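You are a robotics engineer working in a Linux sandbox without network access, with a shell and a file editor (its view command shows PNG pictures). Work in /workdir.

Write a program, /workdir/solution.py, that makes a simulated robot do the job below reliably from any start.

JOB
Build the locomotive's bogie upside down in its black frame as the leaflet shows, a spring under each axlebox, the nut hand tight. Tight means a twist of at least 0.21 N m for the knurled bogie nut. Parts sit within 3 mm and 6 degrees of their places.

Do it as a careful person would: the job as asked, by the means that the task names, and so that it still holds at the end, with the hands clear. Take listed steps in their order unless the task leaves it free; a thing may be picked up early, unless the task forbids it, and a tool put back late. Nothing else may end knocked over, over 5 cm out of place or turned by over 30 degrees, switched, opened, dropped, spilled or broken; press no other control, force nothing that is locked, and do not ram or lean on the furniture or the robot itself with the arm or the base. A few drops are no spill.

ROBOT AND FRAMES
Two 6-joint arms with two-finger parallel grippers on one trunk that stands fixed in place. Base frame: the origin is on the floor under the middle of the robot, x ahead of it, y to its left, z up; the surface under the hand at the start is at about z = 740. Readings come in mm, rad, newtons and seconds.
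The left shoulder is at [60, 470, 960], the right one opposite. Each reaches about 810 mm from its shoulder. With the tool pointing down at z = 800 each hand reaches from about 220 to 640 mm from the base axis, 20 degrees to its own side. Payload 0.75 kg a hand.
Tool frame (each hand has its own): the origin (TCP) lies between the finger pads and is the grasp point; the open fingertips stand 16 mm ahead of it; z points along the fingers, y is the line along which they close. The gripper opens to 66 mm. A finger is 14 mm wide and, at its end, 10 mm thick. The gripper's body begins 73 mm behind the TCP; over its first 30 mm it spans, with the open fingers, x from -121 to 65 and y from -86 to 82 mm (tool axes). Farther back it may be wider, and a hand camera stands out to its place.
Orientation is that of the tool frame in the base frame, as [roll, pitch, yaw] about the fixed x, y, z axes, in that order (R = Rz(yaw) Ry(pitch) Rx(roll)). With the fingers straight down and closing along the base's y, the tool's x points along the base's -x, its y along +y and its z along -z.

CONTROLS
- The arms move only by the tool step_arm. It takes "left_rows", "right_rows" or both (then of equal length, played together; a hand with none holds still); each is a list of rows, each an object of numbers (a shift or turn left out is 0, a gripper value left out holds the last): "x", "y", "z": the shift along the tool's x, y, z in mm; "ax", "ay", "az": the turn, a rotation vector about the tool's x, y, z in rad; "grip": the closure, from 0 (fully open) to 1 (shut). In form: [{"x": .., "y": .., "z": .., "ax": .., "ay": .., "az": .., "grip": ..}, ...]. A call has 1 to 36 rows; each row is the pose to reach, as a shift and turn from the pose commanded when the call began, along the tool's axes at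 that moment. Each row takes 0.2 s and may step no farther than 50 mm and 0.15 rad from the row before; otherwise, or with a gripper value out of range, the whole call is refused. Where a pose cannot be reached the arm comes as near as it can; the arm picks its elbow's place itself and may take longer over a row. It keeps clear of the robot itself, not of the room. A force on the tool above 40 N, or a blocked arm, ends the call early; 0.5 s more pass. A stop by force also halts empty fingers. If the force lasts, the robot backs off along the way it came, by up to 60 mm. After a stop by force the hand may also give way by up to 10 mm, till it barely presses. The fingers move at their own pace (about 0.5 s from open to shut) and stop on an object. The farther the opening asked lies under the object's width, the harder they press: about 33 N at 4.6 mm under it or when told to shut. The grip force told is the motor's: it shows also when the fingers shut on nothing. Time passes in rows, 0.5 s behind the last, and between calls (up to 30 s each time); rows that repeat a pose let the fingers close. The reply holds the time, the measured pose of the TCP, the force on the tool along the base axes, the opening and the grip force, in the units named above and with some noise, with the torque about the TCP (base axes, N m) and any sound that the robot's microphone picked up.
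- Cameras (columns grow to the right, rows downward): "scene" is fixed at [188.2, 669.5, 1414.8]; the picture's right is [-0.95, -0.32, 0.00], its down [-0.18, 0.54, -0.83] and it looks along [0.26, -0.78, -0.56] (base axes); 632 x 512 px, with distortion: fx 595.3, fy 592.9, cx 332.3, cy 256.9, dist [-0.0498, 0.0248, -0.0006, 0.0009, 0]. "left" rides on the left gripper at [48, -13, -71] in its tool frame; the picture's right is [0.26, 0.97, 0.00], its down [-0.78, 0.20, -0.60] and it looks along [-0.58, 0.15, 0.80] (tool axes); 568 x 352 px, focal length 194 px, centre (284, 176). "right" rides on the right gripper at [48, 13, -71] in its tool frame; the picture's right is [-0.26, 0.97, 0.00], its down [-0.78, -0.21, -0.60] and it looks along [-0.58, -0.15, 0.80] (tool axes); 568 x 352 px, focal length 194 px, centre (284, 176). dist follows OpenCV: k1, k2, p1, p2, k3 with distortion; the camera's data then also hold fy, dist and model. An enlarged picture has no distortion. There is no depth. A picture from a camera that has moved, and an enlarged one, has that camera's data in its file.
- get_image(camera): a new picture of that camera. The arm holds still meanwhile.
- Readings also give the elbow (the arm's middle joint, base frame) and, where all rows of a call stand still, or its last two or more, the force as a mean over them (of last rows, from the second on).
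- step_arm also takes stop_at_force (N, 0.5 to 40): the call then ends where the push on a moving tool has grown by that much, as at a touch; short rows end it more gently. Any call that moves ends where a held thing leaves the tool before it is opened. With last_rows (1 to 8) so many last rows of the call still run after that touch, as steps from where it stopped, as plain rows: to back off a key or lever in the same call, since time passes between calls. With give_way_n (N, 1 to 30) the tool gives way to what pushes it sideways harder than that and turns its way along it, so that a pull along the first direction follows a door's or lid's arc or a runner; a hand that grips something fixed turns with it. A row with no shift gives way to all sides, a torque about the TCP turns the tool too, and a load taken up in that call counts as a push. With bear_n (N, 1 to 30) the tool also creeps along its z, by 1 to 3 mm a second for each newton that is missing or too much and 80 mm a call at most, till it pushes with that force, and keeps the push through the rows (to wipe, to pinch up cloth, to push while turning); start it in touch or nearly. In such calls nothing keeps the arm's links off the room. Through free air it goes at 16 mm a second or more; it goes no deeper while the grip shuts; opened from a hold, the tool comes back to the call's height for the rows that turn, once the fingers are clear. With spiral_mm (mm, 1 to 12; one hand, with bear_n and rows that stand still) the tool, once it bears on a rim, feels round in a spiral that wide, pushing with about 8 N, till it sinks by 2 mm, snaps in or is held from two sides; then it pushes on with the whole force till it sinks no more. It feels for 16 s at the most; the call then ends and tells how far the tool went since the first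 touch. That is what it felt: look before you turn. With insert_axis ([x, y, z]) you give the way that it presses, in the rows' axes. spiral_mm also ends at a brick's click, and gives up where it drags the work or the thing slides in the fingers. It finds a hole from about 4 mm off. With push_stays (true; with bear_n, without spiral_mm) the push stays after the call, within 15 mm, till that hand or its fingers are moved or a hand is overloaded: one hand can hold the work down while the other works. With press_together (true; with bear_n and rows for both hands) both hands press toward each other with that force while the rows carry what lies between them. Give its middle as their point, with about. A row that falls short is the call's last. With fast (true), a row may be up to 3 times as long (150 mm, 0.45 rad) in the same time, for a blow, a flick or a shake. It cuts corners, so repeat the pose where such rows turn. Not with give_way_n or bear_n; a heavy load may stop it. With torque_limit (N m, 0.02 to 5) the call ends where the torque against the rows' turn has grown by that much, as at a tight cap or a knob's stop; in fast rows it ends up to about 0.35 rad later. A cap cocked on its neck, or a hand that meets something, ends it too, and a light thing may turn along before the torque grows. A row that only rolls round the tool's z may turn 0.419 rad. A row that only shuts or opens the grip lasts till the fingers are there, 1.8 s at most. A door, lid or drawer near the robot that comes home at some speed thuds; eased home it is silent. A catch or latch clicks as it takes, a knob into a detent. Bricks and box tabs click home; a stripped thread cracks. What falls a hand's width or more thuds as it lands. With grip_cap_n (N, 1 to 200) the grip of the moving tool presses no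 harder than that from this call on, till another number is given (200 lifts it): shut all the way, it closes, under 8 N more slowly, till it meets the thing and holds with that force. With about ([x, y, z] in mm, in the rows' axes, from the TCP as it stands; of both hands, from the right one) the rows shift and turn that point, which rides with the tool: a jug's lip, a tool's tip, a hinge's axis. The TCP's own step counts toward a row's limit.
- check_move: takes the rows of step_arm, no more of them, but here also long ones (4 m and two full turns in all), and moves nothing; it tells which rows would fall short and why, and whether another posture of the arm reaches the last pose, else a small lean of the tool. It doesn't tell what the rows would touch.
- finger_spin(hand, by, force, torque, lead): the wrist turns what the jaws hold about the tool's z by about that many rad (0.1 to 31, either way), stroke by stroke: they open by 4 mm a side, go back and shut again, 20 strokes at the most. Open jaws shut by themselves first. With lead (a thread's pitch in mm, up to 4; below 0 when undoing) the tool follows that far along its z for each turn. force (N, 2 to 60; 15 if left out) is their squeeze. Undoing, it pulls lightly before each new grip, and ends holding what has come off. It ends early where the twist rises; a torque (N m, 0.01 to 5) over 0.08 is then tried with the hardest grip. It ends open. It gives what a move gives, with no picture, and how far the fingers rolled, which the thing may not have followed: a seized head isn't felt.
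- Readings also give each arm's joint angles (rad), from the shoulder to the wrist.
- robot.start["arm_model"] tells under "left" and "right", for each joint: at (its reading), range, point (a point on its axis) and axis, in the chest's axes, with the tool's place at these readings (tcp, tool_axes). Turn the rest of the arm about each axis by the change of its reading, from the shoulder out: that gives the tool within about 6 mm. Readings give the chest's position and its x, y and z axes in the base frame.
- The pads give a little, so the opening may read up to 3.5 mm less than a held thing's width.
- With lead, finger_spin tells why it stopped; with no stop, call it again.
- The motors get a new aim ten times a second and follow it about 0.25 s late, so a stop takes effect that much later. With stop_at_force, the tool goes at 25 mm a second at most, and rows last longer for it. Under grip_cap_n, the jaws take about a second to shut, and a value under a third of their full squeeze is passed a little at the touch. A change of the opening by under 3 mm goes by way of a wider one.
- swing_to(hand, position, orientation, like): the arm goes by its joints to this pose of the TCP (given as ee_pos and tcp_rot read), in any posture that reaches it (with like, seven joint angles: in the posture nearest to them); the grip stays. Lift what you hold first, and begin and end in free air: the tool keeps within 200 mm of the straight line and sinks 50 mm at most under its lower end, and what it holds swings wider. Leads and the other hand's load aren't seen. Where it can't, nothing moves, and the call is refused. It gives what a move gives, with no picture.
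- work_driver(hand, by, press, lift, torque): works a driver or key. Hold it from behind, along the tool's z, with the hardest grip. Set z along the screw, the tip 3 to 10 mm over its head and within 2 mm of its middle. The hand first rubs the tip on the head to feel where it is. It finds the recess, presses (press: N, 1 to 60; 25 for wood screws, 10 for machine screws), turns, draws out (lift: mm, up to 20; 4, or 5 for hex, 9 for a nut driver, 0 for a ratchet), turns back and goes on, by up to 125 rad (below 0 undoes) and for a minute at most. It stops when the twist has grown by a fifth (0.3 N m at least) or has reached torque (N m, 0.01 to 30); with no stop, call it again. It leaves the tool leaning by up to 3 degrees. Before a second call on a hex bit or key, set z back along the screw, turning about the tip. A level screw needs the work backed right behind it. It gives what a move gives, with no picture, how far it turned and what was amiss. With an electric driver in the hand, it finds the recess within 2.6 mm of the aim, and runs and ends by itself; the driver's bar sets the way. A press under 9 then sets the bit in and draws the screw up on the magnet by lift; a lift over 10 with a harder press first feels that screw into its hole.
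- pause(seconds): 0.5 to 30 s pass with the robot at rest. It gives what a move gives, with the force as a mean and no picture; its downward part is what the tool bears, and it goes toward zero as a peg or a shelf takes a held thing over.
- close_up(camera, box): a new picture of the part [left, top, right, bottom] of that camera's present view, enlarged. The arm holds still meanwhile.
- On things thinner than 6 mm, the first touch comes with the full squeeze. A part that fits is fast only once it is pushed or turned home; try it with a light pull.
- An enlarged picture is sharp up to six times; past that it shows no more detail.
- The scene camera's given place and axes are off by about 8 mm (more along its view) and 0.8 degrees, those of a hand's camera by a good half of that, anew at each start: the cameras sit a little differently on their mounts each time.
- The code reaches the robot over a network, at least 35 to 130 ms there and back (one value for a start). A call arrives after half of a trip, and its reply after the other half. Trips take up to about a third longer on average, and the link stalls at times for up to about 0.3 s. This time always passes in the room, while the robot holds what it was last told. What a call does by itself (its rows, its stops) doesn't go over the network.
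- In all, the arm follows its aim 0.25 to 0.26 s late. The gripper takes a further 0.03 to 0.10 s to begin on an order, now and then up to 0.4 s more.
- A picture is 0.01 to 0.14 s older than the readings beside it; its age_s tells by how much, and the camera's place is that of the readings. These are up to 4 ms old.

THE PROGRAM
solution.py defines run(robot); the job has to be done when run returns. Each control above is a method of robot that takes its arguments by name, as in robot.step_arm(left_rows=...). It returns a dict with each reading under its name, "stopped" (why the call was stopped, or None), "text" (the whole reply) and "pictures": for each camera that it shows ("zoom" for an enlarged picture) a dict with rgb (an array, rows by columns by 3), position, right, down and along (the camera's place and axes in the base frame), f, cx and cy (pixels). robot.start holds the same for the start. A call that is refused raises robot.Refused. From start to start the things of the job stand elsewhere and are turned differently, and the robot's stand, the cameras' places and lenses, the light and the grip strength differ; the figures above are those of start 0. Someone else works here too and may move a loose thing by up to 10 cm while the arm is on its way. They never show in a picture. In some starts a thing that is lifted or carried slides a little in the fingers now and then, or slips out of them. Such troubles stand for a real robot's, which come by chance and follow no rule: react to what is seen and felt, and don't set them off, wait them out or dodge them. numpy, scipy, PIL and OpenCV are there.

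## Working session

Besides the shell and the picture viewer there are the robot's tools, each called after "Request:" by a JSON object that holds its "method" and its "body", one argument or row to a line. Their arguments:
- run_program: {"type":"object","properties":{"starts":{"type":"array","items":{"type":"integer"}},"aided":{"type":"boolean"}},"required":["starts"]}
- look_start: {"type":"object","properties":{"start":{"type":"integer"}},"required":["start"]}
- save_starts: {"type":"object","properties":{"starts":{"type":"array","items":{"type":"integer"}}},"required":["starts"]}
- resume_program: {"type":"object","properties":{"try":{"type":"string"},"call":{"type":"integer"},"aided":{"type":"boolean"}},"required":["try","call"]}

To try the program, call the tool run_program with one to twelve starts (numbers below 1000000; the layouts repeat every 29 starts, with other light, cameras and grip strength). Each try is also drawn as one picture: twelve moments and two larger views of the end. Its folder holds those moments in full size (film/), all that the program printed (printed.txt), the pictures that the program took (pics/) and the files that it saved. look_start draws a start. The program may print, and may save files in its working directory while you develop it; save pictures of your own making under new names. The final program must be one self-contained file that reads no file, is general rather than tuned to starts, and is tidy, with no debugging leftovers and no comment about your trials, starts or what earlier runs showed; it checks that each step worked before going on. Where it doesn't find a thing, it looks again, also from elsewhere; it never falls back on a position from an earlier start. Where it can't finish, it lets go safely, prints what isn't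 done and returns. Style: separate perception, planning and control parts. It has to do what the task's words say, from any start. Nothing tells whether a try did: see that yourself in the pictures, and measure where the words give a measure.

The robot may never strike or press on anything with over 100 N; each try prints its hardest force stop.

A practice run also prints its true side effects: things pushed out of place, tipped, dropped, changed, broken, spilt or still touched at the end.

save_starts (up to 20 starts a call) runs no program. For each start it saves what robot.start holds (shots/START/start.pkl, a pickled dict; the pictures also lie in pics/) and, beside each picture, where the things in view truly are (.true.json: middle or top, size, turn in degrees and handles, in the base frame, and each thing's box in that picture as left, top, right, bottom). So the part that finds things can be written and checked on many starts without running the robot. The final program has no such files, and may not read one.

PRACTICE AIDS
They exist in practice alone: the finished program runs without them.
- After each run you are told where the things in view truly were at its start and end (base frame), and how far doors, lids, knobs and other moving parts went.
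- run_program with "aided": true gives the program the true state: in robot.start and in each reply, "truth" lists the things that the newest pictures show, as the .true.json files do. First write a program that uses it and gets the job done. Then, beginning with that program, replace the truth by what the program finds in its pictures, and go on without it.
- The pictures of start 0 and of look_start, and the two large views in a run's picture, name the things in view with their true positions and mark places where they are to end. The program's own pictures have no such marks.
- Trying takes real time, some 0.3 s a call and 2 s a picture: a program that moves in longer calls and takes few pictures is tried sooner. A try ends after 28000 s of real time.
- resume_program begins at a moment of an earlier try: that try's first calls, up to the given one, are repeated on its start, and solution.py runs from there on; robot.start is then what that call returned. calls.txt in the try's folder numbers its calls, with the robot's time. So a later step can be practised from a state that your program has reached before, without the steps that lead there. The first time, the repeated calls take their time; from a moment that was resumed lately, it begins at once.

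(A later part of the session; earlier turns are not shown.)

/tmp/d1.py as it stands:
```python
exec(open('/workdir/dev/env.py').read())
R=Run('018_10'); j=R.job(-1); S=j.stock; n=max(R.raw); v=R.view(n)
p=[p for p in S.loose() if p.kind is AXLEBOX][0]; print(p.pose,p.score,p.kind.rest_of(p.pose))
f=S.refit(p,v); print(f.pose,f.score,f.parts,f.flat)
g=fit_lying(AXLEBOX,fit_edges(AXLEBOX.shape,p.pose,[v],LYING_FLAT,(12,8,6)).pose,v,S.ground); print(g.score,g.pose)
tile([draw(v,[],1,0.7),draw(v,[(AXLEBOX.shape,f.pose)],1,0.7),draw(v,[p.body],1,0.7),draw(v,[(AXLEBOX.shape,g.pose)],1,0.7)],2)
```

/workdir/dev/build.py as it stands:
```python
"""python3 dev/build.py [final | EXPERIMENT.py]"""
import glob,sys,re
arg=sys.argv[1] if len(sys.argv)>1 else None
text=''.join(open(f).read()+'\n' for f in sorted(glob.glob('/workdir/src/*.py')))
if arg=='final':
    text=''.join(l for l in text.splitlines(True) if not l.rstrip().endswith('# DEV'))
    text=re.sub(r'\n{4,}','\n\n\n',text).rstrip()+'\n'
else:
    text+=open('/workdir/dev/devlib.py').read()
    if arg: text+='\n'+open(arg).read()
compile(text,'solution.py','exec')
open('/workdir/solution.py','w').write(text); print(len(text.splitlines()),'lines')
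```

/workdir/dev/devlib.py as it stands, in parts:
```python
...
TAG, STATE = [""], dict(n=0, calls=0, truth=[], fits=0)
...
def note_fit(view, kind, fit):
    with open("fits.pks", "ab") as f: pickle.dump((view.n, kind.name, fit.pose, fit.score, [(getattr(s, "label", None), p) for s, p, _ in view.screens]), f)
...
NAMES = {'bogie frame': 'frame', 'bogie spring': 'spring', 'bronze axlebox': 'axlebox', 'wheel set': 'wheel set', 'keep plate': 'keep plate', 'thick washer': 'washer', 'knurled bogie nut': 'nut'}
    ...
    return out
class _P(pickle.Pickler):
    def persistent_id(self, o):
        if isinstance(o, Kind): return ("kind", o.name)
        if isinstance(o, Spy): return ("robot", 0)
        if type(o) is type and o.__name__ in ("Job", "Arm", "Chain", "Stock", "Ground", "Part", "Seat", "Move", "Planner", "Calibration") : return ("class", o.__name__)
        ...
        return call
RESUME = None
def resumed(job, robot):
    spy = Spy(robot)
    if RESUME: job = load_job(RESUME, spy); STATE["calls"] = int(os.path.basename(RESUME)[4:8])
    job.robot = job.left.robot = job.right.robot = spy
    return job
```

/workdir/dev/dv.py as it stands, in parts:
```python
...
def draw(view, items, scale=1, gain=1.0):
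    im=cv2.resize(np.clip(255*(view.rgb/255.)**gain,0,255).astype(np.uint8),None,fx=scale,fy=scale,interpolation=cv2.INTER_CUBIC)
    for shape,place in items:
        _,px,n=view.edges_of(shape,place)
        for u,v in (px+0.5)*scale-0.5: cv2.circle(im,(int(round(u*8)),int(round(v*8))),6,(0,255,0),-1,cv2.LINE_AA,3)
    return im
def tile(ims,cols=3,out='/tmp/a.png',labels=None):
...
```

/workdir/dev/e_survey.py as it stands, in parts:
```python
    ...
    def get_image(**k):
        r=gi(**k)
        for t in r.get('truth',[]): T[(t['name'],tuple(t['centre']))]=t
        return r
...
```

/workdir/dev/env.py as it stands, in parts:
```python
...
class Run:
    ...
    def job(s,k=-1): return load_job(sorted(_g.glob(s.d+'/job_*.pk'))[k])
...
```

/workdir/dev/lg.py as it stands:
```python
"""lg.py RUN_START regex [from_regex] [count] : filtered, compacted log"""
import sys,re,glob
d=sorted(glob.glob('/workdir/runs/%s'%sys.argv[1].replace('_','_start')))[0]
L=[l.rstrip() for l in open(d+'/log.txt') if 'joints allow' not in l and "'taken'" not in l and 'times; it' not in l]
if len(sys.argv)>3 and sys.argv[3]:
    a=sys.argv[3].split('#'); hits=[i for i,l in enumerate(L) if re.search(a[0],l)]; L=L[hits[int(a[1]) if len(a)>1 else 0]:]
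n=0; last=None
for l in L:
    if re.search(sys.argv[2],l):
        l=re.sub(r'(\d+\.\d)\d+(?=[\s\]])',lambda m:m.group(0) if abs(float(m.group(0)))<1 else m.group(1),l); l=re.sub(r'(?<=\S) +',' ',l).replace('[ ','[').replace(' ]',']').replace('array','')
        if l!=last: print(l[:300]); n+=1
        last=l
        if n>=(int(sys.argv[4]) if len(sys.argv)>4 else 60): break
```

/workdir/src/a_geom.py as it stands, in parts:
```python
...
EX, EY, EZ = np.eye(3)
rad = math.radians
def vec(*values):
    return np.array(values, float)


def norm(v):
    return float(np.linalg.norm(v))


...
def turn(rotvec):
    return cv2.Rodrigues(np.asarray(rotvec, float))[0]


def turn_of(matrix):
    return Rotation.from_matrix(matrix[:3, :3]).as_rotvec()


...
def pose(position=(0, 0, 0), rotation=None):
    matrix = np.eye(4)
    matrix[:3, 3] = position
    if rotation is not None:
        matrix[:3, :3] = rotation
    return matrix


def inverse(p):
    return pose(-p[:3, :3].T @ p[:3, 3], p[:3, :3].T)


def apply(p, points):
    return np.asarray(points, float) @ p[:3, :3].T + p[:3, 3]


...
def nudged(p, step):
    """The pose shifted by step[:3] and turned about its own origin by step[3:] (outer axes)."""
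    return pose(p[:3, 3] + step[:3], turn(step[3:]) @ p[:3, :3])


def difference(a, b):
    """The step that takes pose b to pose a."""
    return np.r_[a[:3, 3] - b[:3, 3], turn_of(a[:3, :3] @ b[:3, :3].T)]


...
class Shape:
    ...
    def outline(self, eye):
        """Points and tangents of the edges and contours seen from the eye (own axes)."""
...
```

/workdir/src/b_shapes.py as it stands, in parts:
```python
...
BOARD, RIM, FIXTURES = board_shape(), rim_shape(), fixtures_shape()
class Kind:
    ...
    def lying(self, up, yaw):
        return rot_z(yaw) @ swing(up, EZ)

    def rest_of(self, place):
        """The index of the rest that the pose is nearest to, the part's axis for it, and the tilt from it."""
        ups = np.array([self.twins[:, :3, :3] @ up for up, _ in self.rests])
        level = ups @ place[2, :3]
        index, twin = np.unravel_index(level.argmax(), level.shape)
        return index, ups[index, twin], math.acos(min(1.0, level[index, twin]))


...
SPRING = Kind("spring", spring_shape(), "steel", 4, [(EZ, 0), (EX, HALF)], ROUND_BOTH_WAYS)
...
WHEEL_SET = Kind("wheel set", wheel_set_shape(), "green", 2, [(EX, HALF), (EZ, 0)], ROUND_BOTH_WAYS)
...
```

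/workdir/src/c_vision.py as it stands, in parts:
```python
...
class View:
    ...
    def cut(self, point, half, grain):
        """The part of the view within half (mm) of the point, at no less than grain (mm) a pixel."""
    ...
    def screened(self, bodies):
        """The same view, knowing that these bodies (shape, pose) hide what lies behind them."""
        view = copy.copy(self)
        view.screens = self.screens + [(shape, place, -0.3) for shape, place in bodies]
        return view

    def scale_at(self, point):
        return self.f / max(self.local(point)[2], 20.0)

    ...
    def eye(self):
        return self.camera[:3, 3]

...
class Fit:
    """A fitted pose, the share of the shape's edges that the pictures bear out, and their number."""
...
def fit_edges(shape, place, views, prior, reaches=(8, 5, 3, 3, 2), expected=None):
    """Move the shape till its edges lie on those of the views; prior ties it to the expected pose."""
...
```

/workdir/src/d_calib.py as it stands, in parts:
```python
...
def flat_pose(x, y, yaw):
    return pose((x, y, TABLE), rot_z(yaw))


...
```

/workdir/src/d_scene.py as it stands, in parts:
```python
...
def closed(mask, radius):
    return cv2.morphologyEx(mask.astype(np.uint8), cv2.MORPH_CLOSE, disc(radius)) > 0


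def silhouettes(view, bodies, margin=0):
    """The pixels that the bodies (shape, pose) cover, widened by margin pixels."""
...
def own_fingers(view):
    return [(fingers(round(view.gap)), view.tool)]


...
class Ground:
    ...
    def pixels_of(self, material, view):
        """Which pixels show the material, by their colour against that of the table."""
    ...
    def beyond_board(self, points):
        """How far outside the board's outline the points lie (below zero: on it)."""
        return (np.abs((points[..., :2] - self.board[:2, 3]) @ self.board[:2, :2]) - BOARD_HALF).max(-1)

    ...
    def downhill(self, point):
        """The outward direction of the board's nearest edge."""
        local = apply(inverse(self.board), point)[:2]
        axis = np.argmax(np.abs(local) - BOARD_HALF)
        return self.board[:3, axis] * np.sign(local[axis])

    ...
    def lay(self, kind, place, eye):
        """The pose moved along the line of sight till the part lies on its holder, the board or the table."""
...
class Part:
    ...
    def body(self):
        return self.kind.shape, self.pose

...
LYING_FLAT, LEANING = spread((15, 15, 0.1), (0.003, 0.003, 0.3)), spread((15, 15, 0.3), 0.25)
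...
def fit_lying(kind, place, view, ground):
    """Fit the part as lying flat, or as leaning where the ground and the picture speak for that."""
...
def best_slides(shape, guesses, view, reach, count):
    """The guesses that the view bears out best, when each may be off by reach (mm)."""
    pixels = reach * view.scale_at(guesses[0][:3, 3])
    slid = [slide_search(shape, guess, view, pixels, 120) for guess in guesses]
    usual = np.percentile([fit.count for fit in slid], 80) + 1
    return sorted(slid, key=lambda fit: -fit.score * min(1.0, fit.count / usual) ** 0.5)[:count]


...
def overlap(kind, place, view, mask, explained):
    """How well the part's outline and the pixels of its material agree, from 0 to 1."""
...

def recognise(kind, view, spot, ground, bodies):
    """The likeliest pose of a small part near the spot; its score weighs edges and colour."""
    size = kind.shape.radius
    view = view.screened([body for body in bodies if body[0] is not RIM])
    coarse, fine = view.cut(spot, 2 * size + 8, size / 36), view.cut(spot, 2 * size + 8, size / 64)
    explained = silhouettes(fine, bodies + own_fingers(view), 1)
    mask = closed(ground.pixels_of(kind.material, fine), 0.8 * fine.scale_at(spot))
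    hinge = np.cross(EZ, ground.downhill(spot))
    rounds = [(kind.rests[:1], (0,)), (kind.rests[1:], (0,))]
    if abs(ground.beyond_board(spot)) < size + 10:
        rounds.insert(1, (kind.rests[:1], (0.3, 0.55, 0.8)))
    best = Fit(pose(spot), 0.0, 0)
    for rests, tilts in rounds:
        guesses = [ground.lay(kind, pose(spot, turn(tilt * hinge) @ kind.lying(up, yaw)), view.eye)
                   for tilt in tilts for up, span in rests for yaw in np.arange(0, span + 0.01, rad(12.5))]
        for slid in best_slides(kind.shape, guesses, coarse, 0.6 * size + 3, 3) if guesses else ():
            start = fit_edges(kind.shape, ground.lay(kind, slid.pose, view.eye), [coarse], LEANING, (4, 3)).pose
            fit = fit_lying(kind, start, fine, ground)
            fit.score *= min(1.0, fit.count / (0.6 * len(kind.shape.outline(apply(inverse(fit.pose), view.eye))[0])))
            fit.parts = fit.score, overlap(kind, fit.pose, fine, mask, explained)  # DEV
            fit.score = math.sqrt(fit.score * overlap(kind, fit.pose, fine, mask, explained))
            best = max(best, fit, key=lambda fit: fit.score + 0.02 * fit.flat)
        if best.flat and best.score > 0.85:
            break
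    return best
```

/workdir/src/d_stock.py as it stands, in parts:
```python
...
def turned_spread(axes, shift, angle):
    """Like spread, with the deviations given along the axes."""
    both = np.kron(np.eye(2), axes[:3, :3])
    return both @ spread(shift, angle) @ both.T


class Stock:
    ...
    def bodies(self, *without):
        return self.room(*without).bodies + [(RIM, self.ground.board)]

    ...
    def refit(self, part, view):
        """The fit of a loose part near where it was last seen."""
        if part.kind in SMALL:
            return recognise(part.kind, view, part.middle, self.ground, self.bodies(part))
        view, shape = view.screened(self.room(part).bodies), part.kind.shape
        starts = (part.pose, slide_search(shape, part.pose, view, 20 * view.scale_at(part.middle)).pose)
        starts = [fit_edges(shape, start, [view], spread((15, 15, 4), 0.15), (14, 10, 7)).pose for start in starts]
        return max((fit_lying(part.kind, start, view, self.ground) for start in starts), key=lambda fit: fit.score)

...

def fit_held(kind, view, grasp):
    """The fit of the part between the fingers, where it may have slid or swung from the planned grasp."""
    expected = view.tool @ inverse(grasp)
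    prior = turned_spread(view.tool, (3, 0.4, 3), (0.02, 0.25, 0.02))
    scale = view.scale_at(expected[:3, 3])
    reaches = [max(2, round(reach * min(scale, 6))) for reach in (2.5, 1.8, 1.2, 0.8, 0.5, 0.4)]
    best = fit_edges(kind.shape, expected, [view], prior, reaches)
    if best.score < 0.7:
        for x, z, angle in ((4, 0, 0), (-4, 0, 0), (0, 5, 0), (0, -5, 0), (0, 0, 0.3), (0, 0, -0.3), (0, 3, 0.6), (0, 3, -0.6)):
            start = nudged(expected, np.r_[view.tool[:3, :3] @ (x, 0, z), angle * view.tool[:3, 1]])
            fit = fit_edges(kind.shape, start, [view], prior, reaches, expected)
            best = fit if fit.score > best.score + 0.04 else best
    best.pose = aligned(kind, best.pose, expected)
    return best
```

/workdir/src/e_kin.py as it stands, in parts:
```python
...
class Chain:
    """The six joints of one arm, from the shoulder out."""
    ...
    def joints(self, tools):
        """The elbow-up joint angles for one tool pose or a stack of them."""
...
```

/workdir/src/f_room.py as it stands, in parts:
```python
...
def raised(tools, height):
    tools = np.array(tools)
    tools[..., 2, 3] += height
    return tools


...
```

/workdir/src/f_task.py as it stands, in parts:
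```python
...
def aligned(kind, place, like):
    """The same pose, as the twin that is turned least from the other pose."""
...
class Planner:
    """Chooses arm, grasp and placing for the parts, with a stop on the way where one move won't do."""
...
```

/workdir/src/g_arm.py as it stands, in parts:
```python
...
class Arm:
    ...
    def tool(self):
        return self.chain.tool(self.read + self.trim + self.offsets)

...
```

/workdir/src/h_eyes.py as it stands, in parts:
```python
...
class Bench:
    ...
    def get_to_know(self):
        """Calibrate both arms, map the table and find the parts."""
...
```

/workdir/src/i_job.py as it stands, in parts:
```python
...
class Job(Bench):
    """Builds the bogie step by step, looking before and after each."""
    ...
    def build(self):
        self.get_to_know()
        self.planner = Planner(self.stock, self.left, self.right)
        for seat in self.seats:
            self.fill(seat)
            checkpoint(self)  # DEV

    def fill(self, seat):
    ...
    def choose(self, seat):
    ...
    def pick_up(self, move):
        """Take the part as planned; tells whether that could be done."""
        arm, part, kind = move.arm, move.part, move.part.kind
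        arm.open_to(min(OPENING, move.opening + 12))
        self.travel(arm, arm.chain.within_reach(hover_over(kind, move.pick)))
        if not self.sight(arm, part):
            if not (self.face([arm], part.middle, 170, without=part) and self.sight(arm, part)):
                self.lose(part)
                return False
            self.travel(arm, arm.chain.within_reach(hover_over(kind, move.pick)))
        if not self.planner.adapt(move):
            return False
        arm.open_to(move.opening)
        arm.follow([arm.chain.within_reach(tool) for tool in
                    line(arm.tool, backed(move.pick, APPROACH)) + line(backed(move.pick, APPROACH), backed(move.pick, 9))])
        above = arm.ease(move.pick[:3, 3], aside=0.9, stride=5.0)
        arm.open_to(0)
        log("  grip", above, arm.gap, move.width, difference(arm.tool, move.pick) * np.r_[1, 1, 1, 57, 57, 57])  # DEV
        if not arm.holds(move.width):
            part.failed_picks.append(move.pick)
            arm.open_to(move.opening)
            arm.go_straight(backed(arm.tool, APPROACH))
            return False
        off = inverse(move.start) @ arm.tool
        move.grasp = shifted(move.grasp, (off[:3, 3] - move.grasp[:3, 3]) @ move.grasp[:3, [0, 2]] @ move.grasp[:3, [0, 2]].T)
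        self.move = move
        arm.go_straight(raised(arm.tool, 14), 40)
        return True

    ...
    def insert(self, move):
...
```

View /tmp/a.png

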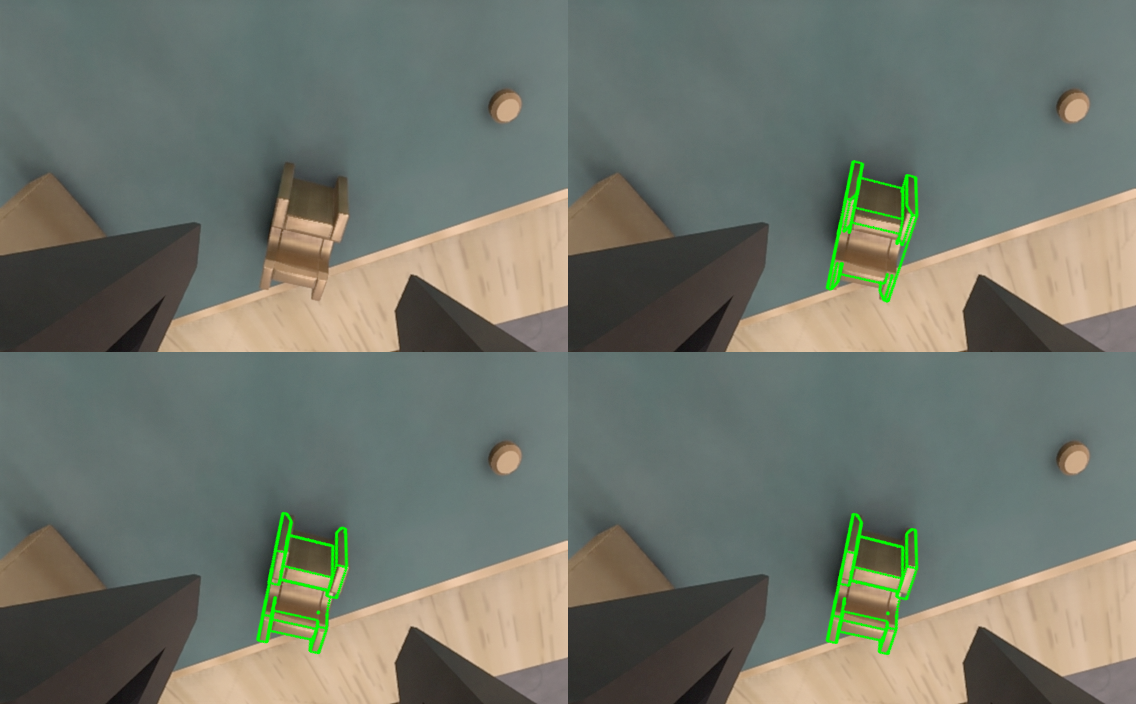

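```bash
cd /workdir; python3 - <<'EOF'
import re
def sub(path,a,b):
    s=open(path).read(); assert s.count(a)==1,(path,a,s.count(a)); open(path,'w').write(s.replace(a,b))
open('dev/sub.py','w').write('''def sub(path,a,b):
    path='/workdir/src/'+path+'.py'; s=open(path).read(); assert s.count(a)==1,(path,a,s.count(a)); open(path,'w').write(s.replace(a,b))
def between(path,a,b,new):
    path='/workdir/src/'+path+'.py'; s=open(path).read(); assert s.count(a)==1,(path,a,s.count(a)); i=s.index(a); j=s.index(b,i+len(a)) if b else len(s); open(path,'w').write(s[:i]+new+s[j:])
''')
exec(open('dev/sub.py').read())
between('d_scene','def recognise(',None,'''def recognise(kind, view, spot, ground, bodies, known=None):
    """The likeliest pose of a small part near the spot; its score weighs edges and colour.

    A pose that was known before, and the usual ways of lying, win over others that fit as well.
    """
    size = kind.shape.radius
    view = view.screened([body for body in bodies if body[0] is not RIM])
    coarse, fine = view.cut(spot, 2 * size + 8, size / 36), view.cut(spot, 2 * size + 8, size / 64)
    explained = silhouettes(fine, bodies + own_fingers(view), 1)
    mask = closed(ground.pixels_of(kind.material, fine), 0.8 * fine.scale_at(spot))
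    hinge = np.cross(EZ, ground.downhill(spot))

    def judged(guess):
        start = fit_edges(kind.shape, ground.lay(kind, guess, view.eye), [coarse], LEANING, (4, 3)).pose
        fit = fit_lying(kind, start, fine, ground)
        fit.score *= min(1.0, fit.count / (0.6 * len(kind.shape.outline(apply(inverse(fit.pose), view.eye))[0])))
        fit.parts = fit.score, overlap(kind, fit.pose, fine, mask, explained)  # DEV
        fit.score = math.sqrt(fit.score * overlap(kind, fit.pose, fine, mask, explained))
        return fit

    def merit(fit):
        familiar = known is not None and norm(difference(aligned(kind, fit.pose, known), known)[3:]) < rad(12)
        return fit.score + 0.02 * fit.flat + 0.04 * familiar - 0.05 * (kind.rest_of(fit.pose)[0] > 1)

    rounds = [(kind.rests[:1], (0,)), (kind.rests[1:], (0,))]
    if abs(ground.beyond_board(spot)) < size + 10:
        rounds.insert(1, (kind.rests[:1], (0.3, 0.55, 0.8)))
    best = Fit(pose(spot), 0.0, 0)
    if known is not None:
        best = max(judged(known), judged(best_slides(kind.shape, [known], coarse, 0.6 * size, 1)[0].pose), key=merit)
    for rests, tilts in rounds:
        if best.flat and best.score > 0.85:
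            break
        guesses = [ground.lay(kind, pose(spot, turn(tilt * hinge) @ kind.lying(up, yaw)), view.eye)
                   for tilt in tilts for up, span in rests for yaw in np.arange(0, span + 0.01, rad(12.5))]
        for slid in best_slides(kind.shape, guesses, coarse, 0.6 * size + 3, 3) if guesses else ():
            best = max(best, judged(slid.pose), key=merit)
    return best
''')
sub('d_stock','self.ground, self.bodies(part))','self.ground, self.bodies(part), part.pose)')
between('d_stock','def fit_held(',None,'''def fit_held(kind, view, grasp):
    """The fit of the part between the fingers, where it may have slid or swung from the planned grasp."""
    expected = view.tool @ inverse(grasp)
    scale = view.scale_at(expected[:3, 3])
    reaches = [max(2, round(reach * min(scale, 6))) for reach in (2.5, 1.8, 1.2, 0.8, 0.5, 0.4)]
    if kind is SPRING:
        best = fit_edges(kind.shape, expected, [view], turned_spread(view.tool, (1.0, 0.4, 0.3), 0.01), reaches)
        best.pose = aligned(kind, best.pose, expected)
        return best
    prior = turned_spread(view.tool, (3, 0.4, 3), (0.02, 0.25, 0.02))
    best = fit_edges(kind.shape, expected, [view], prior, reaches)
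    if best.score < 0.7:
        for x, z, angle in ((4, 0, 0), (-4, 0, 0), (0, 5, 0), (0, -5, 0), (0, 0, 0.3), (0, 0, -0.3), (0, 3, 0.6), (0, 3, -0.6)):
            start = nudged(expected, np.r_[view.tool[:3, :3] @ (x, 0, z), angle * view.tool[:3, 1]])
            fit = fit_edges(kind.shape, start, [view], prior, reaches, expected)
            best = fit if fit.score > best.score + 0.04 else best
    best.pose = aligned(kind, best.pose, expected)
    return best
''')
sub('i_job','''* np.r_[1, 1, 1, 57, 57, 57])  # DEV
        note_fit(view, part.kind, fit)  # DEV
        if fit.score > 0.4:''','''* np.r_[1, 1, 1, 57, 57, 57], truth_held(part, self, view, fit))  # DEV
        note_fit(view, part.kind, fit)  # DEV
        if fit.score > 0.4:''')
s=open('dev/devlib.py').read()
s=s.replace('class _P(','''def truth_held(part, job, view, fit):
    if "board" not in STATE: return ""
    M = job.stock.ground.board @ inverse(flat_pose(*STATE["board"][:2], 0))
    c = [(apply(M, t["centre"]), t) for t in STATE["truth"] if NAMES.get(t["name"]) == part.kind.name]
    if not c: return ""
    p, t = min(c, key=lambda e: norm(e[0] - part.middle))
    return "true-fit %s tilt %s/%.0f" % ((p - fit.pose[:3, 3]) @ view.tool[:3, :3], t["tilt"], np.degrees(part.kind.rest_of(fit.pose)[2]))
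class _P(''')
s=s.replace('RESUME = None','RESUME = None  #R')
open('dev/devlib.py','w').write(s)
s=open('dev/build.py').read()
s=s.replace("    if arg: text+=","    if arg and arg.endswith('.pk'): text=text.replace('RESUME = None  #R','RESUME = %r'%glob.glob('/workdir/runs/'+arg.replace('_','_start',1))[0])\n    elif arg: text+=")
open('dev/build.py','w').write(s)
sub('i_job','''        self.get_to_know()
        self.planner = Planner(self.stock, self.left, self.right)
        for seat in self.seats:
            self.fill(seat)
''','''        if self.planner is None:  # DEV
            self.get_to_know()
            self.planner = Planner(self.stock, self.left, self.right)
        for seat in self.seats:
            if seat.part:  # DEV
                continue  # DEV
            self.fill(seat)
''')
EOF
python3 /tmp/d1.py | tail -9 | head -5; python3 dev/build.py 018_10/job_0576.pk; sed -n 574,580p runs/018_start10/calls.txt | cut -c1-150; head -3 runs/018_start10/calls.txt | cut -c1-200
```

```text
 [  0.     0.     0.     1.  ]] 0.7366835211241787 (np.int64(0), array([0., 0., 1.]), 0.0021329475712603954)
[[  0.62  -0.79  -0.   450.21]
 [  0.79   0.62  -0.   198.19]
 [  0.    -0.     1.   761.03]
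 [  0.     0.     0.     1.  ]] 0.6703988717274703 (0.6459905191916777, 0.6957294787790985) True
2407 lines
574 777.2 s step_arm
575 777.4 s get_image
576 777.6 s close_up
577 779.3 s step_arm
578 783.0 s step_arm
579 787.0 s step_arm
580 787.2 s close_up
1 2.6 s step_arm
2 4.3 s step_arm
3 4.4 s get_image
```

Request:
{"method": "resume_program", "body": {
  "try": "018_start10",
  "call": 576,
  "aided": true
}}

```text
start 10: the program crashed; ended at 776 s after 0 calls; force stops 0; side effects: none; picture: runs/019_start10/film.png
truly, at the start (base frame, mm): bogie frame middle [523.0, -347.0, 779.0], turned -12.0 degrees; bogie spring middle [514.0, 219.0, 757.0], turned 65.0 degrees; bronze axlebox middle [467.0, -126.0, 761.0], turned -25.0 degrees; bogie spring middle [379.0, 62.0, 757.0], turned -115.0 degrees; bronze axlebox middle [447.0, 199.0, 761.0], turned 52.0 degrees; bogie spring middle [326.0, 95.0, 747.0], turned 71.0 degrees; bronze axlebox middle [477.0, -175.0, 751.0], turned 144.0 degrees; bogie spring middle [413.0, -165.0, 747.0], turned -15.0 degrees; bronze axlebox middle [349.0, -168.0, 751.0], turned 1.0 degrees; wheel set middle [598.0, 220.0, 783.0], turned 90.0 degrees; wheel set middle [545.0, 64.0, 791.0], turned -90.0 degrees; keep plate middle [525.0, -50.0, 764.0], turned 0.0 degrees; thick washer middle [387.0, -45.0, 760.0], turned -90.0 degrees; knurled bogie nut middle [342.0, -104.0, 752.0], turned 3.0 degrees; bogie parts board middle [487.0, 45.0, 766.0], turned -90.0 degrees; bogie leaflet middle [766.0, -187.0, 873.0], turned -83.0 degrees
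truly, at the end (base frame, mm): bogie frame middle [533.0, -351.0, 779.0], turned -8.0 degrees; bogie spring middle [596.0, -330.0, 761.0], turned -94.0 degrees; bronze axlebox middle [588.0, -389.0, 779.0], turned -8.0 degrees; bogie spring middle [478.0, -314.0, 761.0], turned 178.0 degrees; bronze axlebox middle [447.0, 199.0, 761.0], turned 52.0 degrees; bogie spring middle [588.0, -390.0, 761.0], turned 37.0 degrees; bronze axlebox middle [477.0, -314.0, 779.0], turned 172.0 degrees; bogie spring middle [469.0, -373.0, 761.0], turned 23.0 degrees; bronze axlebox middle [469.0, -373.0, 779.0], turned -8.0 degrees; wheel set middle [598.0, 220.0, 783.0], turned 90.0 degrees; wheel set middle [545.0, 64.0, 791.0], turned -90.0 degrees; keep plate middle [525.0, -50.0, 764.0], turned 0.0 degrees; thick washer middle [387.0, -45.0, 760.0], turned -90.0 degrees; knurled bogie nut middle [342.0, -104.0, 752.0], turned 3.0 degrees; green t-shirt middle [507.0, -609.0, 773.0]; bogie leaflet middle [766.0, -187.0, 873.0], turned -83.0 degrees
Traceback (most recent call last):
  File "solution.py", line 2328, in run
    job = Job(robot)
  File "solution.py", line 2083, in __init__
    super().__init__(robot)
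    ~~~~~~~~~~~~~~~~^^^^^^^
  File "solution.py", line 1901, in __init__
    self.left, self.right = Arm(robot, "left"), Arm(robot, "right")
                            ~~~^^^^^^^^^^^^^^^
  File "solution.py", line 1731, in __init__
    self.nominal_mount = inverse(self.aim) @ camera_pose(start["pictures"][side])
                                                         ~~~~~~~~~~~~~~~~~^^^^^^
KeyError: 'left'
```

```bash
cd /workdir; python3 - <<'EOF'
exec(open('dev/sub.py').read())
sub('i_job','''    job = Job(robot)
    job = resumed(job, robot)  # DEV
''','''    job = Job(robot)
''')
s=open('dev/build.py').read()
s=s.replace("    text+=open('/workdir/dev/devlib.py')","    text=text.replace('job = Job(robot)','job = resumed(robot)')\n    text+=open('/workdir/dev/devlib.py')")
open('dev/build.py','w').write(s)
s=open('dev/devlib.py').read()
s=s.replace('def resumed(job, robot):','def resumed(robot):').replace('''[4:8])
''','''[4:8])
    else: job = Job(spy)
''')
open('dev/devlib.py','w').write(s)
EOF
python3 dev/build.py 018_10/job_0576.pk
```

```text
2407 lines
```

Request:
{"method": "resume_program", "body": {
  "try": "018_start10",
  "call": 576,
  "aided": true
}}

```text
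start 10: the program crashed; ended at 892 s after 75 calls; force stops 3, the hardest at 40 N; side effects: bg wheels1 is still touched; picture: runs/020_start10/film.png
truly, at the start (base frame, mm): bogie frame middle [523.0, -347.0, 779.0], turned -12.0 degrees; bogie spring middle [514.0, 219.0, 757.0], turned 65.0 degrees; bronze axlebox middle [467.0, -126.0, 761.0], turned -25.0 degrees; bogie spring middle [379.0, 62.0, 757.0], turned -115.0 degrees; bronze axlebox middle [447.0, 199.0, 761.0], turned 52.0 degrees; bogie spring middle [326.0, 95.0, 747.0], turned 71.0 degrees; bronze axlebox middle [477.0, -175.0, 751.0], turned 144.0 degrees; bogie spring middle [413.0, -165.0, 747.0], turned -15.0 degrees; bronze axlebox middle [349.0, -168.0, 751.0], turned 1.0 degrees; wheel set middle [598.0, 220.0, 783.0], turned 90.0 degrees; wheel set middle [545.0, 64.0, 791.0], turned -90.0 degrees; keep plate middle [525.0, -50.0, 764.0], turned 0.0 degrees; thick washer middle [387.0, -45.0, 760.0], turned -90.0 degrees; knurled bogie nut middle [342.0, -104.0, 752.0], turned 3.0 degrees; bogie parts board middle [487.0, 45.0, 766.0], turned -90.0 degrees; bogie leaflet middle [766.0, -187.0, 873.0], turned -83.0 degrees
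truly, at the end (base frame, mm): bogie frame middle [533.0, -351.0, 779.0], turned -8.0 degrees; bronze axlebox middle [588.0, -389.0, 779.0], turned -8.0 degrees; bronze axlebox middle [596.0, -330.0, 779.0], turned -8.0 degrees; bronze axlebox middle [477.0, -314.0, 779.0], turned 172.0 degrees; bronze axlebox middle [469.0, -373.0, 779.0], turned -8.0 degrees; wheel set middle [596.0, 213.0, 784.0], turned 93.0 degrees; wheel set middle [534.0, 57.0, 791.0], turned -91.0 degrees; keep plate middle [518.0, -57.0, 764.0], turned -1.0 degrees; thick washer middle [380.0, -51.0, 760.0], turned -91.0 degrees; knurled bogie nut middle [331.0, -111.0, 754.0], turned -87.0 degrees; bogie parts board middle [481.0, 38.0, 766.0], turned -91.0 degrees; whistle disc middle [509.0, 343.0, 758.0], turned -90.0 degrees; whistle bowl middle [577.0, 345.0, 799.0], turned -90.0 degrees; valve bonnet middle [513.0, 465.0, 768.0], turned -90.0 degrees; pivot pin middle [510.0, 530.0, 761.0], turned -90.0 degrees; bogie leaflet middle [766.0, -187.0, 873.0], turned -83.0 degrees
Not done: stopped in row 4 (right hand): the force on the tool passed its limit at 40 N (the readings are from after the stop); the commanded pose is now the measured one
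Traceback (most recent call last):
  File "solution.py", line 2334, in run
    job.park(arm)
    ~~~~~~~~^^^^^
  File "solution.py", line 1911, in park
    arm.follow(self.stock.room().route(arm.chain, arm.tool, parking(arm), arm.gap), BRISK)
    ~~~~~~~~~~^^^^^^^^^^^^^^^^^^^^^^^^^^^^^^^^^^^^^^^^^^^^^^^^^^^^^^^^^^^^^^^^^^^^^^^^^^^^
  File "solution.py", line 1797, in follow
    self.drive(np.array([np.interp(moments, clock, column) for column in path.T]).T, trust)
    ~~~~~~~~~~^^^^^^^^^^^^^^^^^^^^^^^^^^^^^^^^^^^^^^^^^^^^^^^^^^^^^^^^^^^^^^^^^^^^^^^^^^^^^
  File "solution.py", line 1783, in drive
    self.play_rows(aims)
    ~~~~~~~~~~~~~~^^^^^^
  File "solution.py", line 1764, in play_rows
    raise Trouble(self.reply["stopped"] or short[0])
<run_path>.Trouble: stopped in row 3 (right hand): the force on the tool passed its limit at 40 N (the readings are from after the stop); the commanded pose is now the measured one
```

```bash
cd /workdir; python3 dev/lg.py 020_10 'PLAN|TROUBLE|SEATED|BARRED|LOST|!!|sight|grip|held|adapt' | cut -c1-230; python3 dev/lg.py 020_10 '.' 'PLAN wheel' 30 | cut -c1-200
```

```text
PLAN axlebox left table [450.5 197.7 761.0] [416. -16. 761.] cost 2.9 lean [7.4 7.5] 18.6 32.6 27.6 [0. 0. 11.] t 566.5 cpu 1.4
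  sight 0.68 True [450.3 198.3 761.0] [-0.18 0.56 0.01] true [451.2 198.0 761.] tilt 0
  adapt [-0.18 0.56 0.01 0.12 0.06 -0.38] [0.06] 5.15
  grip -1.1 18.2 18.6 [0.18 -0.06 -1.3 -0.07 0.21 -0.28]
  held 0.54 628 [0.53 0.01 -0.79 0.51 0.1 0.35] true-fit [0.13 0.21 0.78] tilt 1/0
PLAN axlebox right seat [416.8 -15.7 761.] [597.5 -332. 779.5] cost 0.63 lean [0. 0.59] 18.6 32.6 27.6 [0. 0. 8.] t 781.1 cpu 3.1
  sight 0.79 True [415.7 -15.8 761.0] [-1.1 -0.1 0.01] true [416.5 -15.7 761.] tilt 0
  adapt [-1.1 -0.1 0.01 0.06 -0.05 0.16] [0.32] 2.97
  grip -0.83 18.4 18.6 [0.3 -0.09 -0.33 -0.72 -0.38 0.06]
  held 0.52 619 [-0.67 -0.11 0.45 0.23 0.33 0.08] true-fit [0.2 0.36 1.0] tilt 1/0
  SEATED axlebox 0.63 361 [-0.01 0. -1.0 -0.27 0.46 -0.58] true [598.4 -331.4 779.] tilt 0 in frame [59.4 29.5 39.]
PLAN wheel set right seat [549.0 63.4 791.4] [476.3 -344.7 784.9] cost 1.9 lean [46.9 15.3] 13.0 27.0 22.0 [0. -0. 6.] t 865.3 cpu 5.2
  sight 0.68 False [547.6 63.5 789.2] [-1.4 0.16 -2.1] true [548.7 62.7 791.] tilt 11
  adapt [-1.4 0.16 -2.1 -0. -0.02 0.7] [0.07] 14.48
  grip -0.85 12.9 13.0 [-0.79 0.88 -0.25 0.32 -1.5 -0.65]
  !! 649 step_arm stopped in row 3 (right hand): the force on the tool passed its limit at 40 N (the readings are from after the stop); the commanded pose is now the measured one {'stops so far': '1, the hardest at 40 N', 'stopped
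left_grip_force: 0.0
TROUBLE stopped in row 3 (right hand): the force on the tool passed its limit at 40 N (the readings are from after the stop); the commanded pose is now the measured one
  !! 650 step_arm stopped in row 4 (right hand): the force on the tool passed its limit at 40 N (the readings are from after the stop); the commanded pose is now the measured one {'stops so far': '2, the hardest at 40 N', 'stopped
left_grip_force: 0.1
  !! 651 step_arm stopped in row 3 (right hand): the force on the tool passed its limit at 40 N (the readings are from after the stop); the commanded pose is now the measured one {'stops so far': '3, the hardest at 40 N', 'stopped
left_grip_force: 0.0
PLAN wheel set right seat [549.0 63.4 791.4] [476.3 -344.7 784.9] cost 1.9 lean [46.9 15.3] 13.0 27.0 22.0 [0. -0. 6.] t 865.3 cpu 5.2
      rows 636 right 2 None [599.1 -361.9 856.9] 39.4
      rows 637 right 36 None [563.3 7.2 859.2] 39.4
      rows 638 right 6 None [543.5 48.1 859.7] 39.4
    view 8 f 215
  sight 0.68 False [547.6 63.5 789.2] [-1.4 0.16 -2.1] true [548.7 62.7 791.] tilt 11
  adapt [-1.4 0.16 -2.1 -0. -0.02 0.7] [0.07] 14.48
      rows 640 right 2 None [542.6 48.4 859.2] 26.8
      rows 641 right 7 None [545.9 52.8 800.7] 26.8
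      rows 642 right 2 None [546.8 59.3 797.7] 26.8
    ease [0.1 6.6 -5.] [-0.81 0.12 -4.4] [-3.1, -2.9, 4.5] 0
      rows 643 right 2 None [546.3 58.4 790.7] 26.8
    ease [-0.81 0.12 -4.4] [-0.31 1.0 2.5] [-8.5, -9.1, 4.5] 0
      rows 644 right 2 None [546.4 58.5 791.6] 26.8
    ease [-0.31 1.0 2.5] [-0.41 0.91 1.6] [-3.5, -4.3, -2.9] 0
      rows 645 right 2 None [545.2 60.0 792.1] 26.8
    ease [-0.41 0.91 0.] [0.79 -0.59 1.1] [8.1, 6.6, -5.2] 0
      rows 646 right 2 None [545.8 59.5 792.4] 26.8
    ease [0.79 -0.59 0.] [0.19 -0.08 0.85] [8.8, 7.8, -5.9] 0
      rows 647 right 2 None [545.2 60.3 793.0] 12.9
  grip -0.85 12.9 13.0 [-0.79 0.88 -0.25 0.32 -1.5 -0.65]
      rows 648 right 4 None [542.4 60.2 793.4] 12.9
  !! 649 step_arm stopped in row 3 (right hand): the force on the tool passed its limit at 40 N (the readings are from after the stop); the commanded pose is now the measured one {'stops so far': '1, 
left_ee_pos: [311.7, 472.7, 1019.5]
left_tcp_rot: [3.135, -0.003, -3.1]
left_force: [1.1, 0.7, -0.8]
left_torque: [0.01, -0.01, -0.03]
left_finger_gap: 27.3
left_grip_force: 0.0
left_joint angles: [-0.003, -0.34, 0.0, 2.056, -0.009, 1.431, 0.0]
```

View /workdir/runs/020_start10/film.png

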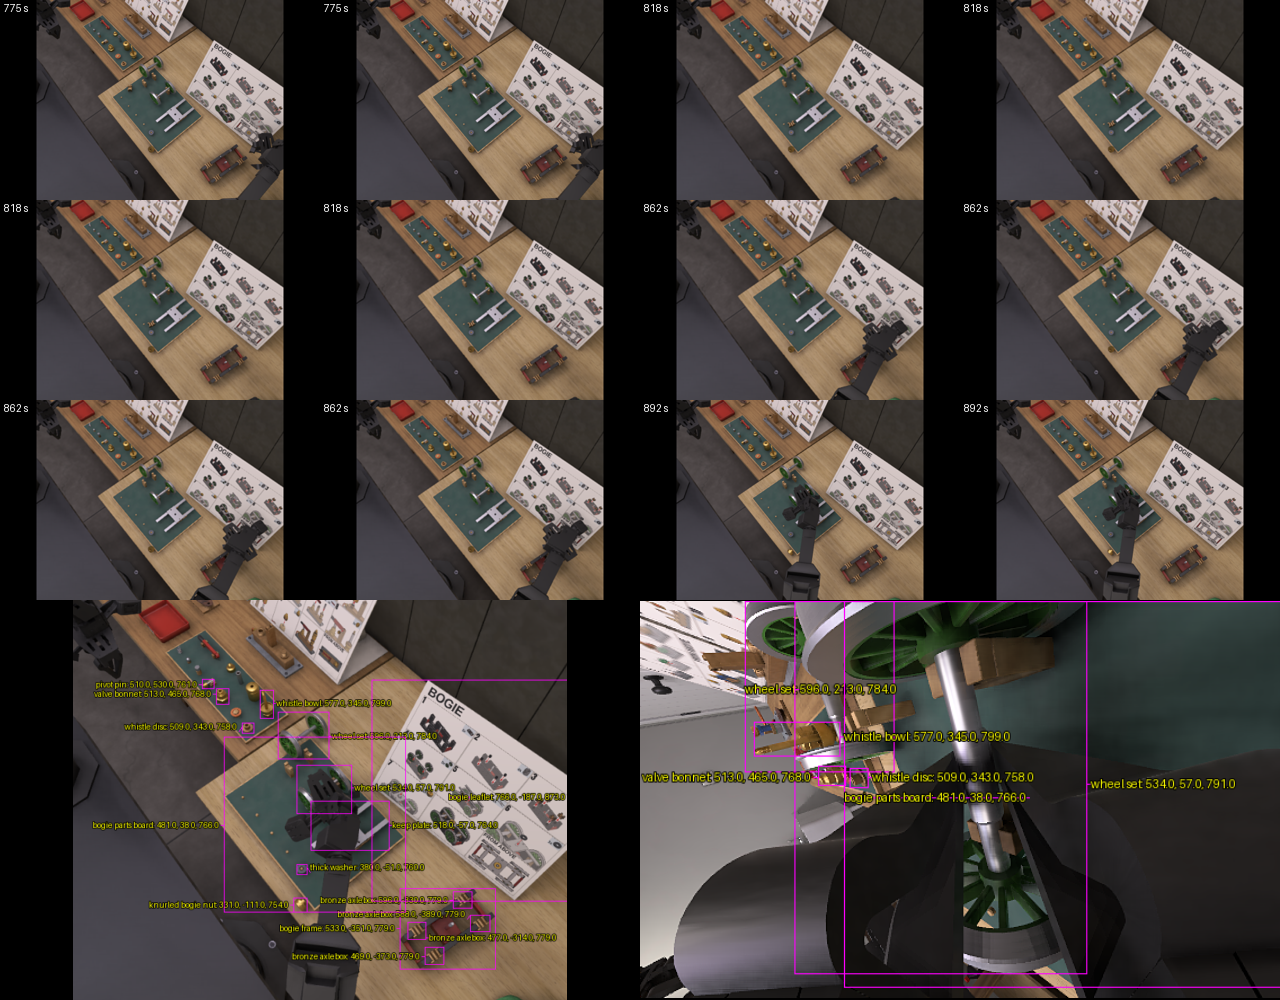

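```bash
cd /workdir; grep -E "^right_(ee_pos|force|torque|joint|tcp_rot)|!! 6" runs/020_start10/log.txt | cut -c1-330 | head -20; grep -n "rows 6[45]" runs/020_start10/log.txt | tail -5; ls runs/020_start10/film; cat > /tmp/d2.py <<'EOF'
exec(open('/workdir/dev/env.py').read())
R=Run('020_10'); j=R.job(-1); S=j.stock
m=j.choose(j.seats[8]); print(m.pick, j.right.chain.joints(m.pick), j.right.chain.joints(raised(m.pick,14)))
v=R.view(8); p=m.part; f=S.refit(p,v); tile([draw(v,[],1.2,0.7),draw(v,[(WHEEL_SET.shape,f.pose),(FIXTURES,S.ground.board)],1.2,0.7)],2)
EOF
python3 /tmp/d2.py
```

```text
  !! 649 step_arm stopped in row 3 (right hand): the force on the tool passed its limit at 40 N (the readings are from after the stop); the commanded pose is now the measured one {'stops so far': '1, the hardest at 40 N', 'stopped in row 3 (right hand)': 'the force on the tool passed its limit at 40 N (the readings are from afte
right_ee_pos: [537.8, 59.4, 793.7]
right_tcp_rot: [-2.367, -0.218, -0.169]
right_force: [0.2, 0.0, -0.3]
  !! 650 step_arm stopped in row 4 (right hand): the force on the tool passed its limit at 40 N (the readings are from after the stop); the commanded pose is now the measured one {'stops so far': '2, the hardest at 40 N', 'stopped in row 4 (right hand)': 'the force on the tool passed its limit at 40 N (the readings are from afte
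right_ee_pos: [535.7, 57.3, 792.7]
right_tcp_rot: [-2.368, -0.209, -0.169]
right_force: [-16.5, -13.5, 2.1]
  !! 651 step_arm stopped in row 3 (right hand): the force on the tool passed its limit at 40 N (the readings are from after the stop); the commanded pose is now the measured one {'stops so far': '3, the hardest at 40 N', 'stopped in row 3 (right hand)': 'the force on the tool passed its limit at 40 N (the readings are from afte
right_ee_pos: [532.9, 53.9, 792.7]
right_tcp_rot: [-2.379, -0.203, -0.164]
right_force: [-8.2, -6.8, 2.0]
119:      rows 647 right 2 None [545.27  60.36 793.07] 12.9
121:      rows 648 right 4 None [542.48  60.24 793.45] 12.9
135:      rows 649 right 28 stopped in row 3 (right hand): the force on the tool passed its limit at 40 N (the readings are from after the stop); the commanded pose is now the measured one [540.09  58.55 794.45] 12.9
150:      rows 650 right 6 stopped in row 4 (right hand): the force on the tool passed its limit at 40 N (the readings are from after the stop); the commanded pose is now the measured one [538.    56.49 793.45] 12.9
163:      rows 651 right 35 stopped in row 3 (right hand): the force on the tool passed its limit at 40 N (the readings are from after the stop); the commanded pose is now the measured one [535.22  53.13 793.45] 12.9
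00_775s.png
01_775s.png
02_818s.png
03_818s.png
04_818s.png
05_818s.png
06_862s.png
07_862s.png
08_862s.png
09_862s.png
10_892s.png
11_892s.png
PLAN wheel set right seat [549.05  63.41 791.41] [ 476.3  -344.71  784.91] cost 1.96 lean [46.99 15.35] 13.0 27.0 22.0 [ 0. -0.  6.] t 865.3 cpu 1.5
[[  0.96  -0.01   0.27 547.42]
 [ -0.2   -0.71   0.68  59.34]
 [  0.19  -0.71  -0.68 795.5 ]
 [  0.     0.     0.     1.  ]] [ 0.74  1.17  0.71  0.62  0.59 -2.68] [ 0.74  1.14  0.72  0.6   0.6  -2.66]
```

View /tmp/a.png

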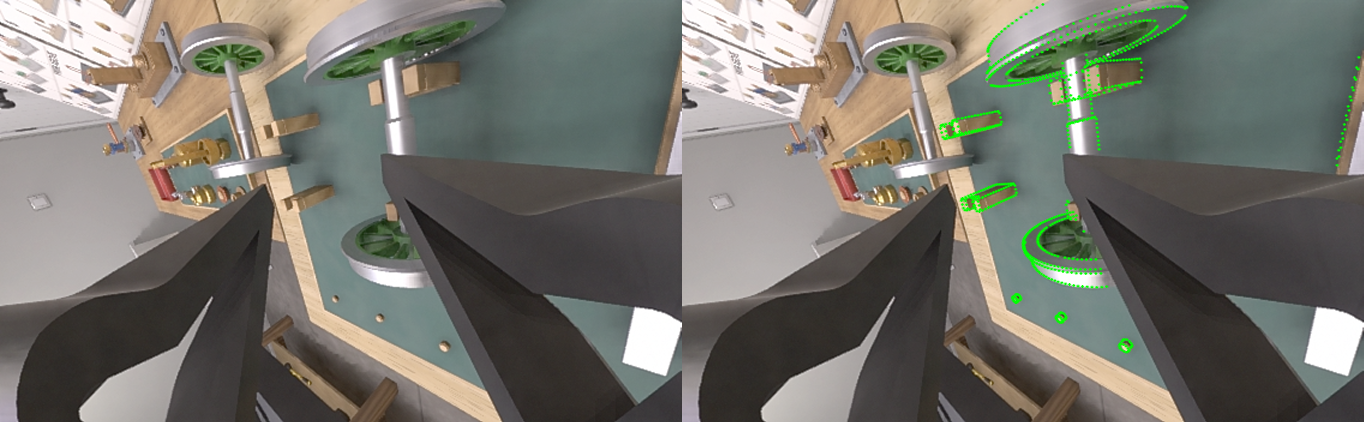

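```bash
cd /workdir; cat > dev/e_lift.py <<'EOF'
def run(robot):
    def show(r, tag):
        print(tag, r["right_ee_pos"], r["right_force"], r["right_torque"], r["right_joint angles"], r["right_finger_gap"], (r["stopped"] or "")[:30])
    r = robot.start; show(r, "start")
    R = Rotation.from_euler("xyz", r["right_tcp_rot"]).as_matrix()
    robot.get_image(camera="right")
    for k in range(9):
        d = R.T @ vec(0, 0, 4)
        r = robot.step_arm(right_rows=[dict(x=d[0], y=d[1], z=d[2])] * 3); show(r, k)
        if k == 5: robot.get_image(camera="right"); robot.close_up(camera="scene", box=[240, 170, 440, 332])
        if r["stopped"]: break
EOF
python3 dev/build.py dev/e_lift.py
```

```text
2419 lines
```

Request:
{"method": "resume_program", "body": {
  "try": "020_start10",
  "call": 647
}}

```text
start 10: the program ran to its end; ended at 895 s after 9 calls; force stops 1, the hardest at 40 N; side effects: bg wheels1 is still touched; picture: runs/021_start10/film.png
truly, at the start (base frame, mm): bogie frame middle [523.0, -347.0, 779.0], turned -12.0 degrees; bogie spring middle [514.0, 219.0, 757.0], turned 65.0 degrees; bronze axlebox middle [467.0, -126.0, 761.0], turned -25.0 degrees; bogie spring middle [379.0, 62.0, 757.0], turned -115.0 degrees; bronze axlebox middle [447.0, 199.0, 761.0], turned 52.0 degrees; bogie spring middle [326.0, 95.0, 747.0], turned 71.0 degrees; bronze axlebox middle [477.0, -175.0, 751.0], turned 144.0 degrees; bogie spring middle [413.0, -165.0, 747.0], turned -15.0 degrees; bronze axlebox middle [349.0, -168.0, 751.0], turned 1.0 degrees; wheel set middle [598.0, 220.0, 783.0], turned 90.0 degrees; wheel set middle [545.0, 64.0, 791.0], turned -90.0 degrees; keep plate middle [525.0, -50.0, 764.0], turned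 0.0 degrees; thick washer middle [387.0, -45.0, 760.0], turned -90.0 degrees; knurled bogie nut middle [342.0, -104.0, 752.0], turned 3.0 degrees; bogie parts board middle [487.0, 45.0, 766.0], turned -90.0 degrees; bogie leaflet middle [766.0, -187.0, 873.0], turned -83.0 degrees
truly, at the end (base frame, mm): bogie frame middle [533.0, -351.0, 779.0], turned -8.0 degrees; bronze axlebox middle [588.0, -389.0, 779.0], turned -8.0 degrees; bronze axlebox middle [596.0, -330.0, 779.0], turned -9.0 degrees; bronze axlebox middle [477.0, -314.0, 779.0], turned 172.0 degrees; bronze axlebox middle [469.0, -373.0, 779.0], turned -8.0 degrees; wheel set middle [598.0, 219.0, 784.0], turned 90.0 degrees; wheel set middle [539.0, 64.0, 791.0], turned -90.0 degrees; keep plate middle [525.0, -51.0, 764.0], turned 0.0 degrees; thick washer middle [387.0, -46.0, 760.0], turned -90.0 degrees; knurled bogie nut middle [342.0, -104.0, 752.0], turned 2.0 degrees; bogie parts board middle [487.0, 44.0, 766.0], turned -90.0 degrees; whistle disc middle [509.0, 343.0, 758.0], turned -90.0 degrees; whistle bowl middle [577.0, 345.0, 799.0], turned -90.0 degrees; valve bonnet middle [513.0, 465.0, 768.0], turned -90.0 degrees; pivot pin middle [510.0, 530.0, 761.0], turned -90.0 degrees; bogie leaflet middle [766.0, -187.0, 873.0], turned -83.0 degrees
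start [544.4, 60.9, 793.2] [12.3, 11.1, 0.6] [-0.19, 0.18, 0.22] [0.747, 1.148, 0.0, 0.771, 0.654, 0.518, -2.766] 12.7 
0 [544.3, 60.9, 793.2] [18.3, 16.3, -3.9] [0.02, 0.12, 0.04] [0.747, 1.147, 0.0, 0.773, 0.656, 0.518, -2.765] 12.7 
1 [543.7, 60.0, 793.3] [11.4, 10.6, -5.4] [0.22, -0.21, -0.23] [0.747, 1.143, 0.0, 0.777, 0.646, 0.52, -2.756] 12.7 
2 [542.8, 60.0, 793.4] [19.9, 18.0, -7.9] [0.17, -0.23, -0.29] [0.749, 1.141, 0.0, 0.778, 0.642, 0.525, -2.751] 12.7 
3 [540.1, 59.9, 793.4] [20.5, 20.2, -9.8] [0.22, -0.2, -0.25] [0.75, 1.136, 0.0, 0.785, 0.635, 0.531, -2.744] 12.7 
4 [538.8, 59.8, 793.5] [16.9, 15.2, -11.2] [0.22, -0.2, -0.28] [0.752, 1.134, 0.0, 0.787, 0.625, 0.536, -2.735] 12.7 
5 [538.7, 59.3, 793.6] [-14.6, -10.1, 0.7] [0.22, -0.19, -0.27] [0.752, 1.133, 0.0, 0.785, 0.618, 0.541, -2.728] 12.7 stopped in row 3 (right hand):
```

```bash
cd /workdir; cat > dev/e_lift.py <<'EOF'
def run(robot):
    C = Chain((60, -470, 960))
    def qof(r): return C.joints(pose(r["right_ee_pos"], Rotation.from_euler("xyz", r["right_tcp_rot"]).as_matrix()))
    def tau(r):
        q = qof(r); J = np.array([difference(C.tool(q + 1e-5 * e), C.tool(q)) / 1e-5 for e in np.eye(6)])
        return J @ np.r_[vec(*r["right_force"]) / 1000, r["right_torque"]]
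    r = robot.start; q0 = qof(r); cmd = q0.copy()
    def show(r, tag): print(tag, "z", r["right_ee_pos"][2], "F", r["right_force"], "dq", ((qof(r) - q0) * 1000).round(0), "tau", tau(r), (r["stopped"] or "")[:30])
    show(r, 0)
    for k, d in enumerate([-10] * 9 + [10] * 4):
        new = cmd + vec(0, d / 1000, 0, 0, 0, 0); s = inverse(C.tool(cmd)) @ C.tool(new); cmd = new
        r = robot.step_arm(right_rows=[dict(zip(("x", "y", "z", "ax", "ay", "az"), map(float, np.r_[s[:3, 3], turn_of(s)])))] * 3); show(r, round((cmd - q0)[1] * 1000))
        if r["stopped"]: break
EOF
python3 dev/build.py dev/e_lift.py
```

```text
2421 lines
```

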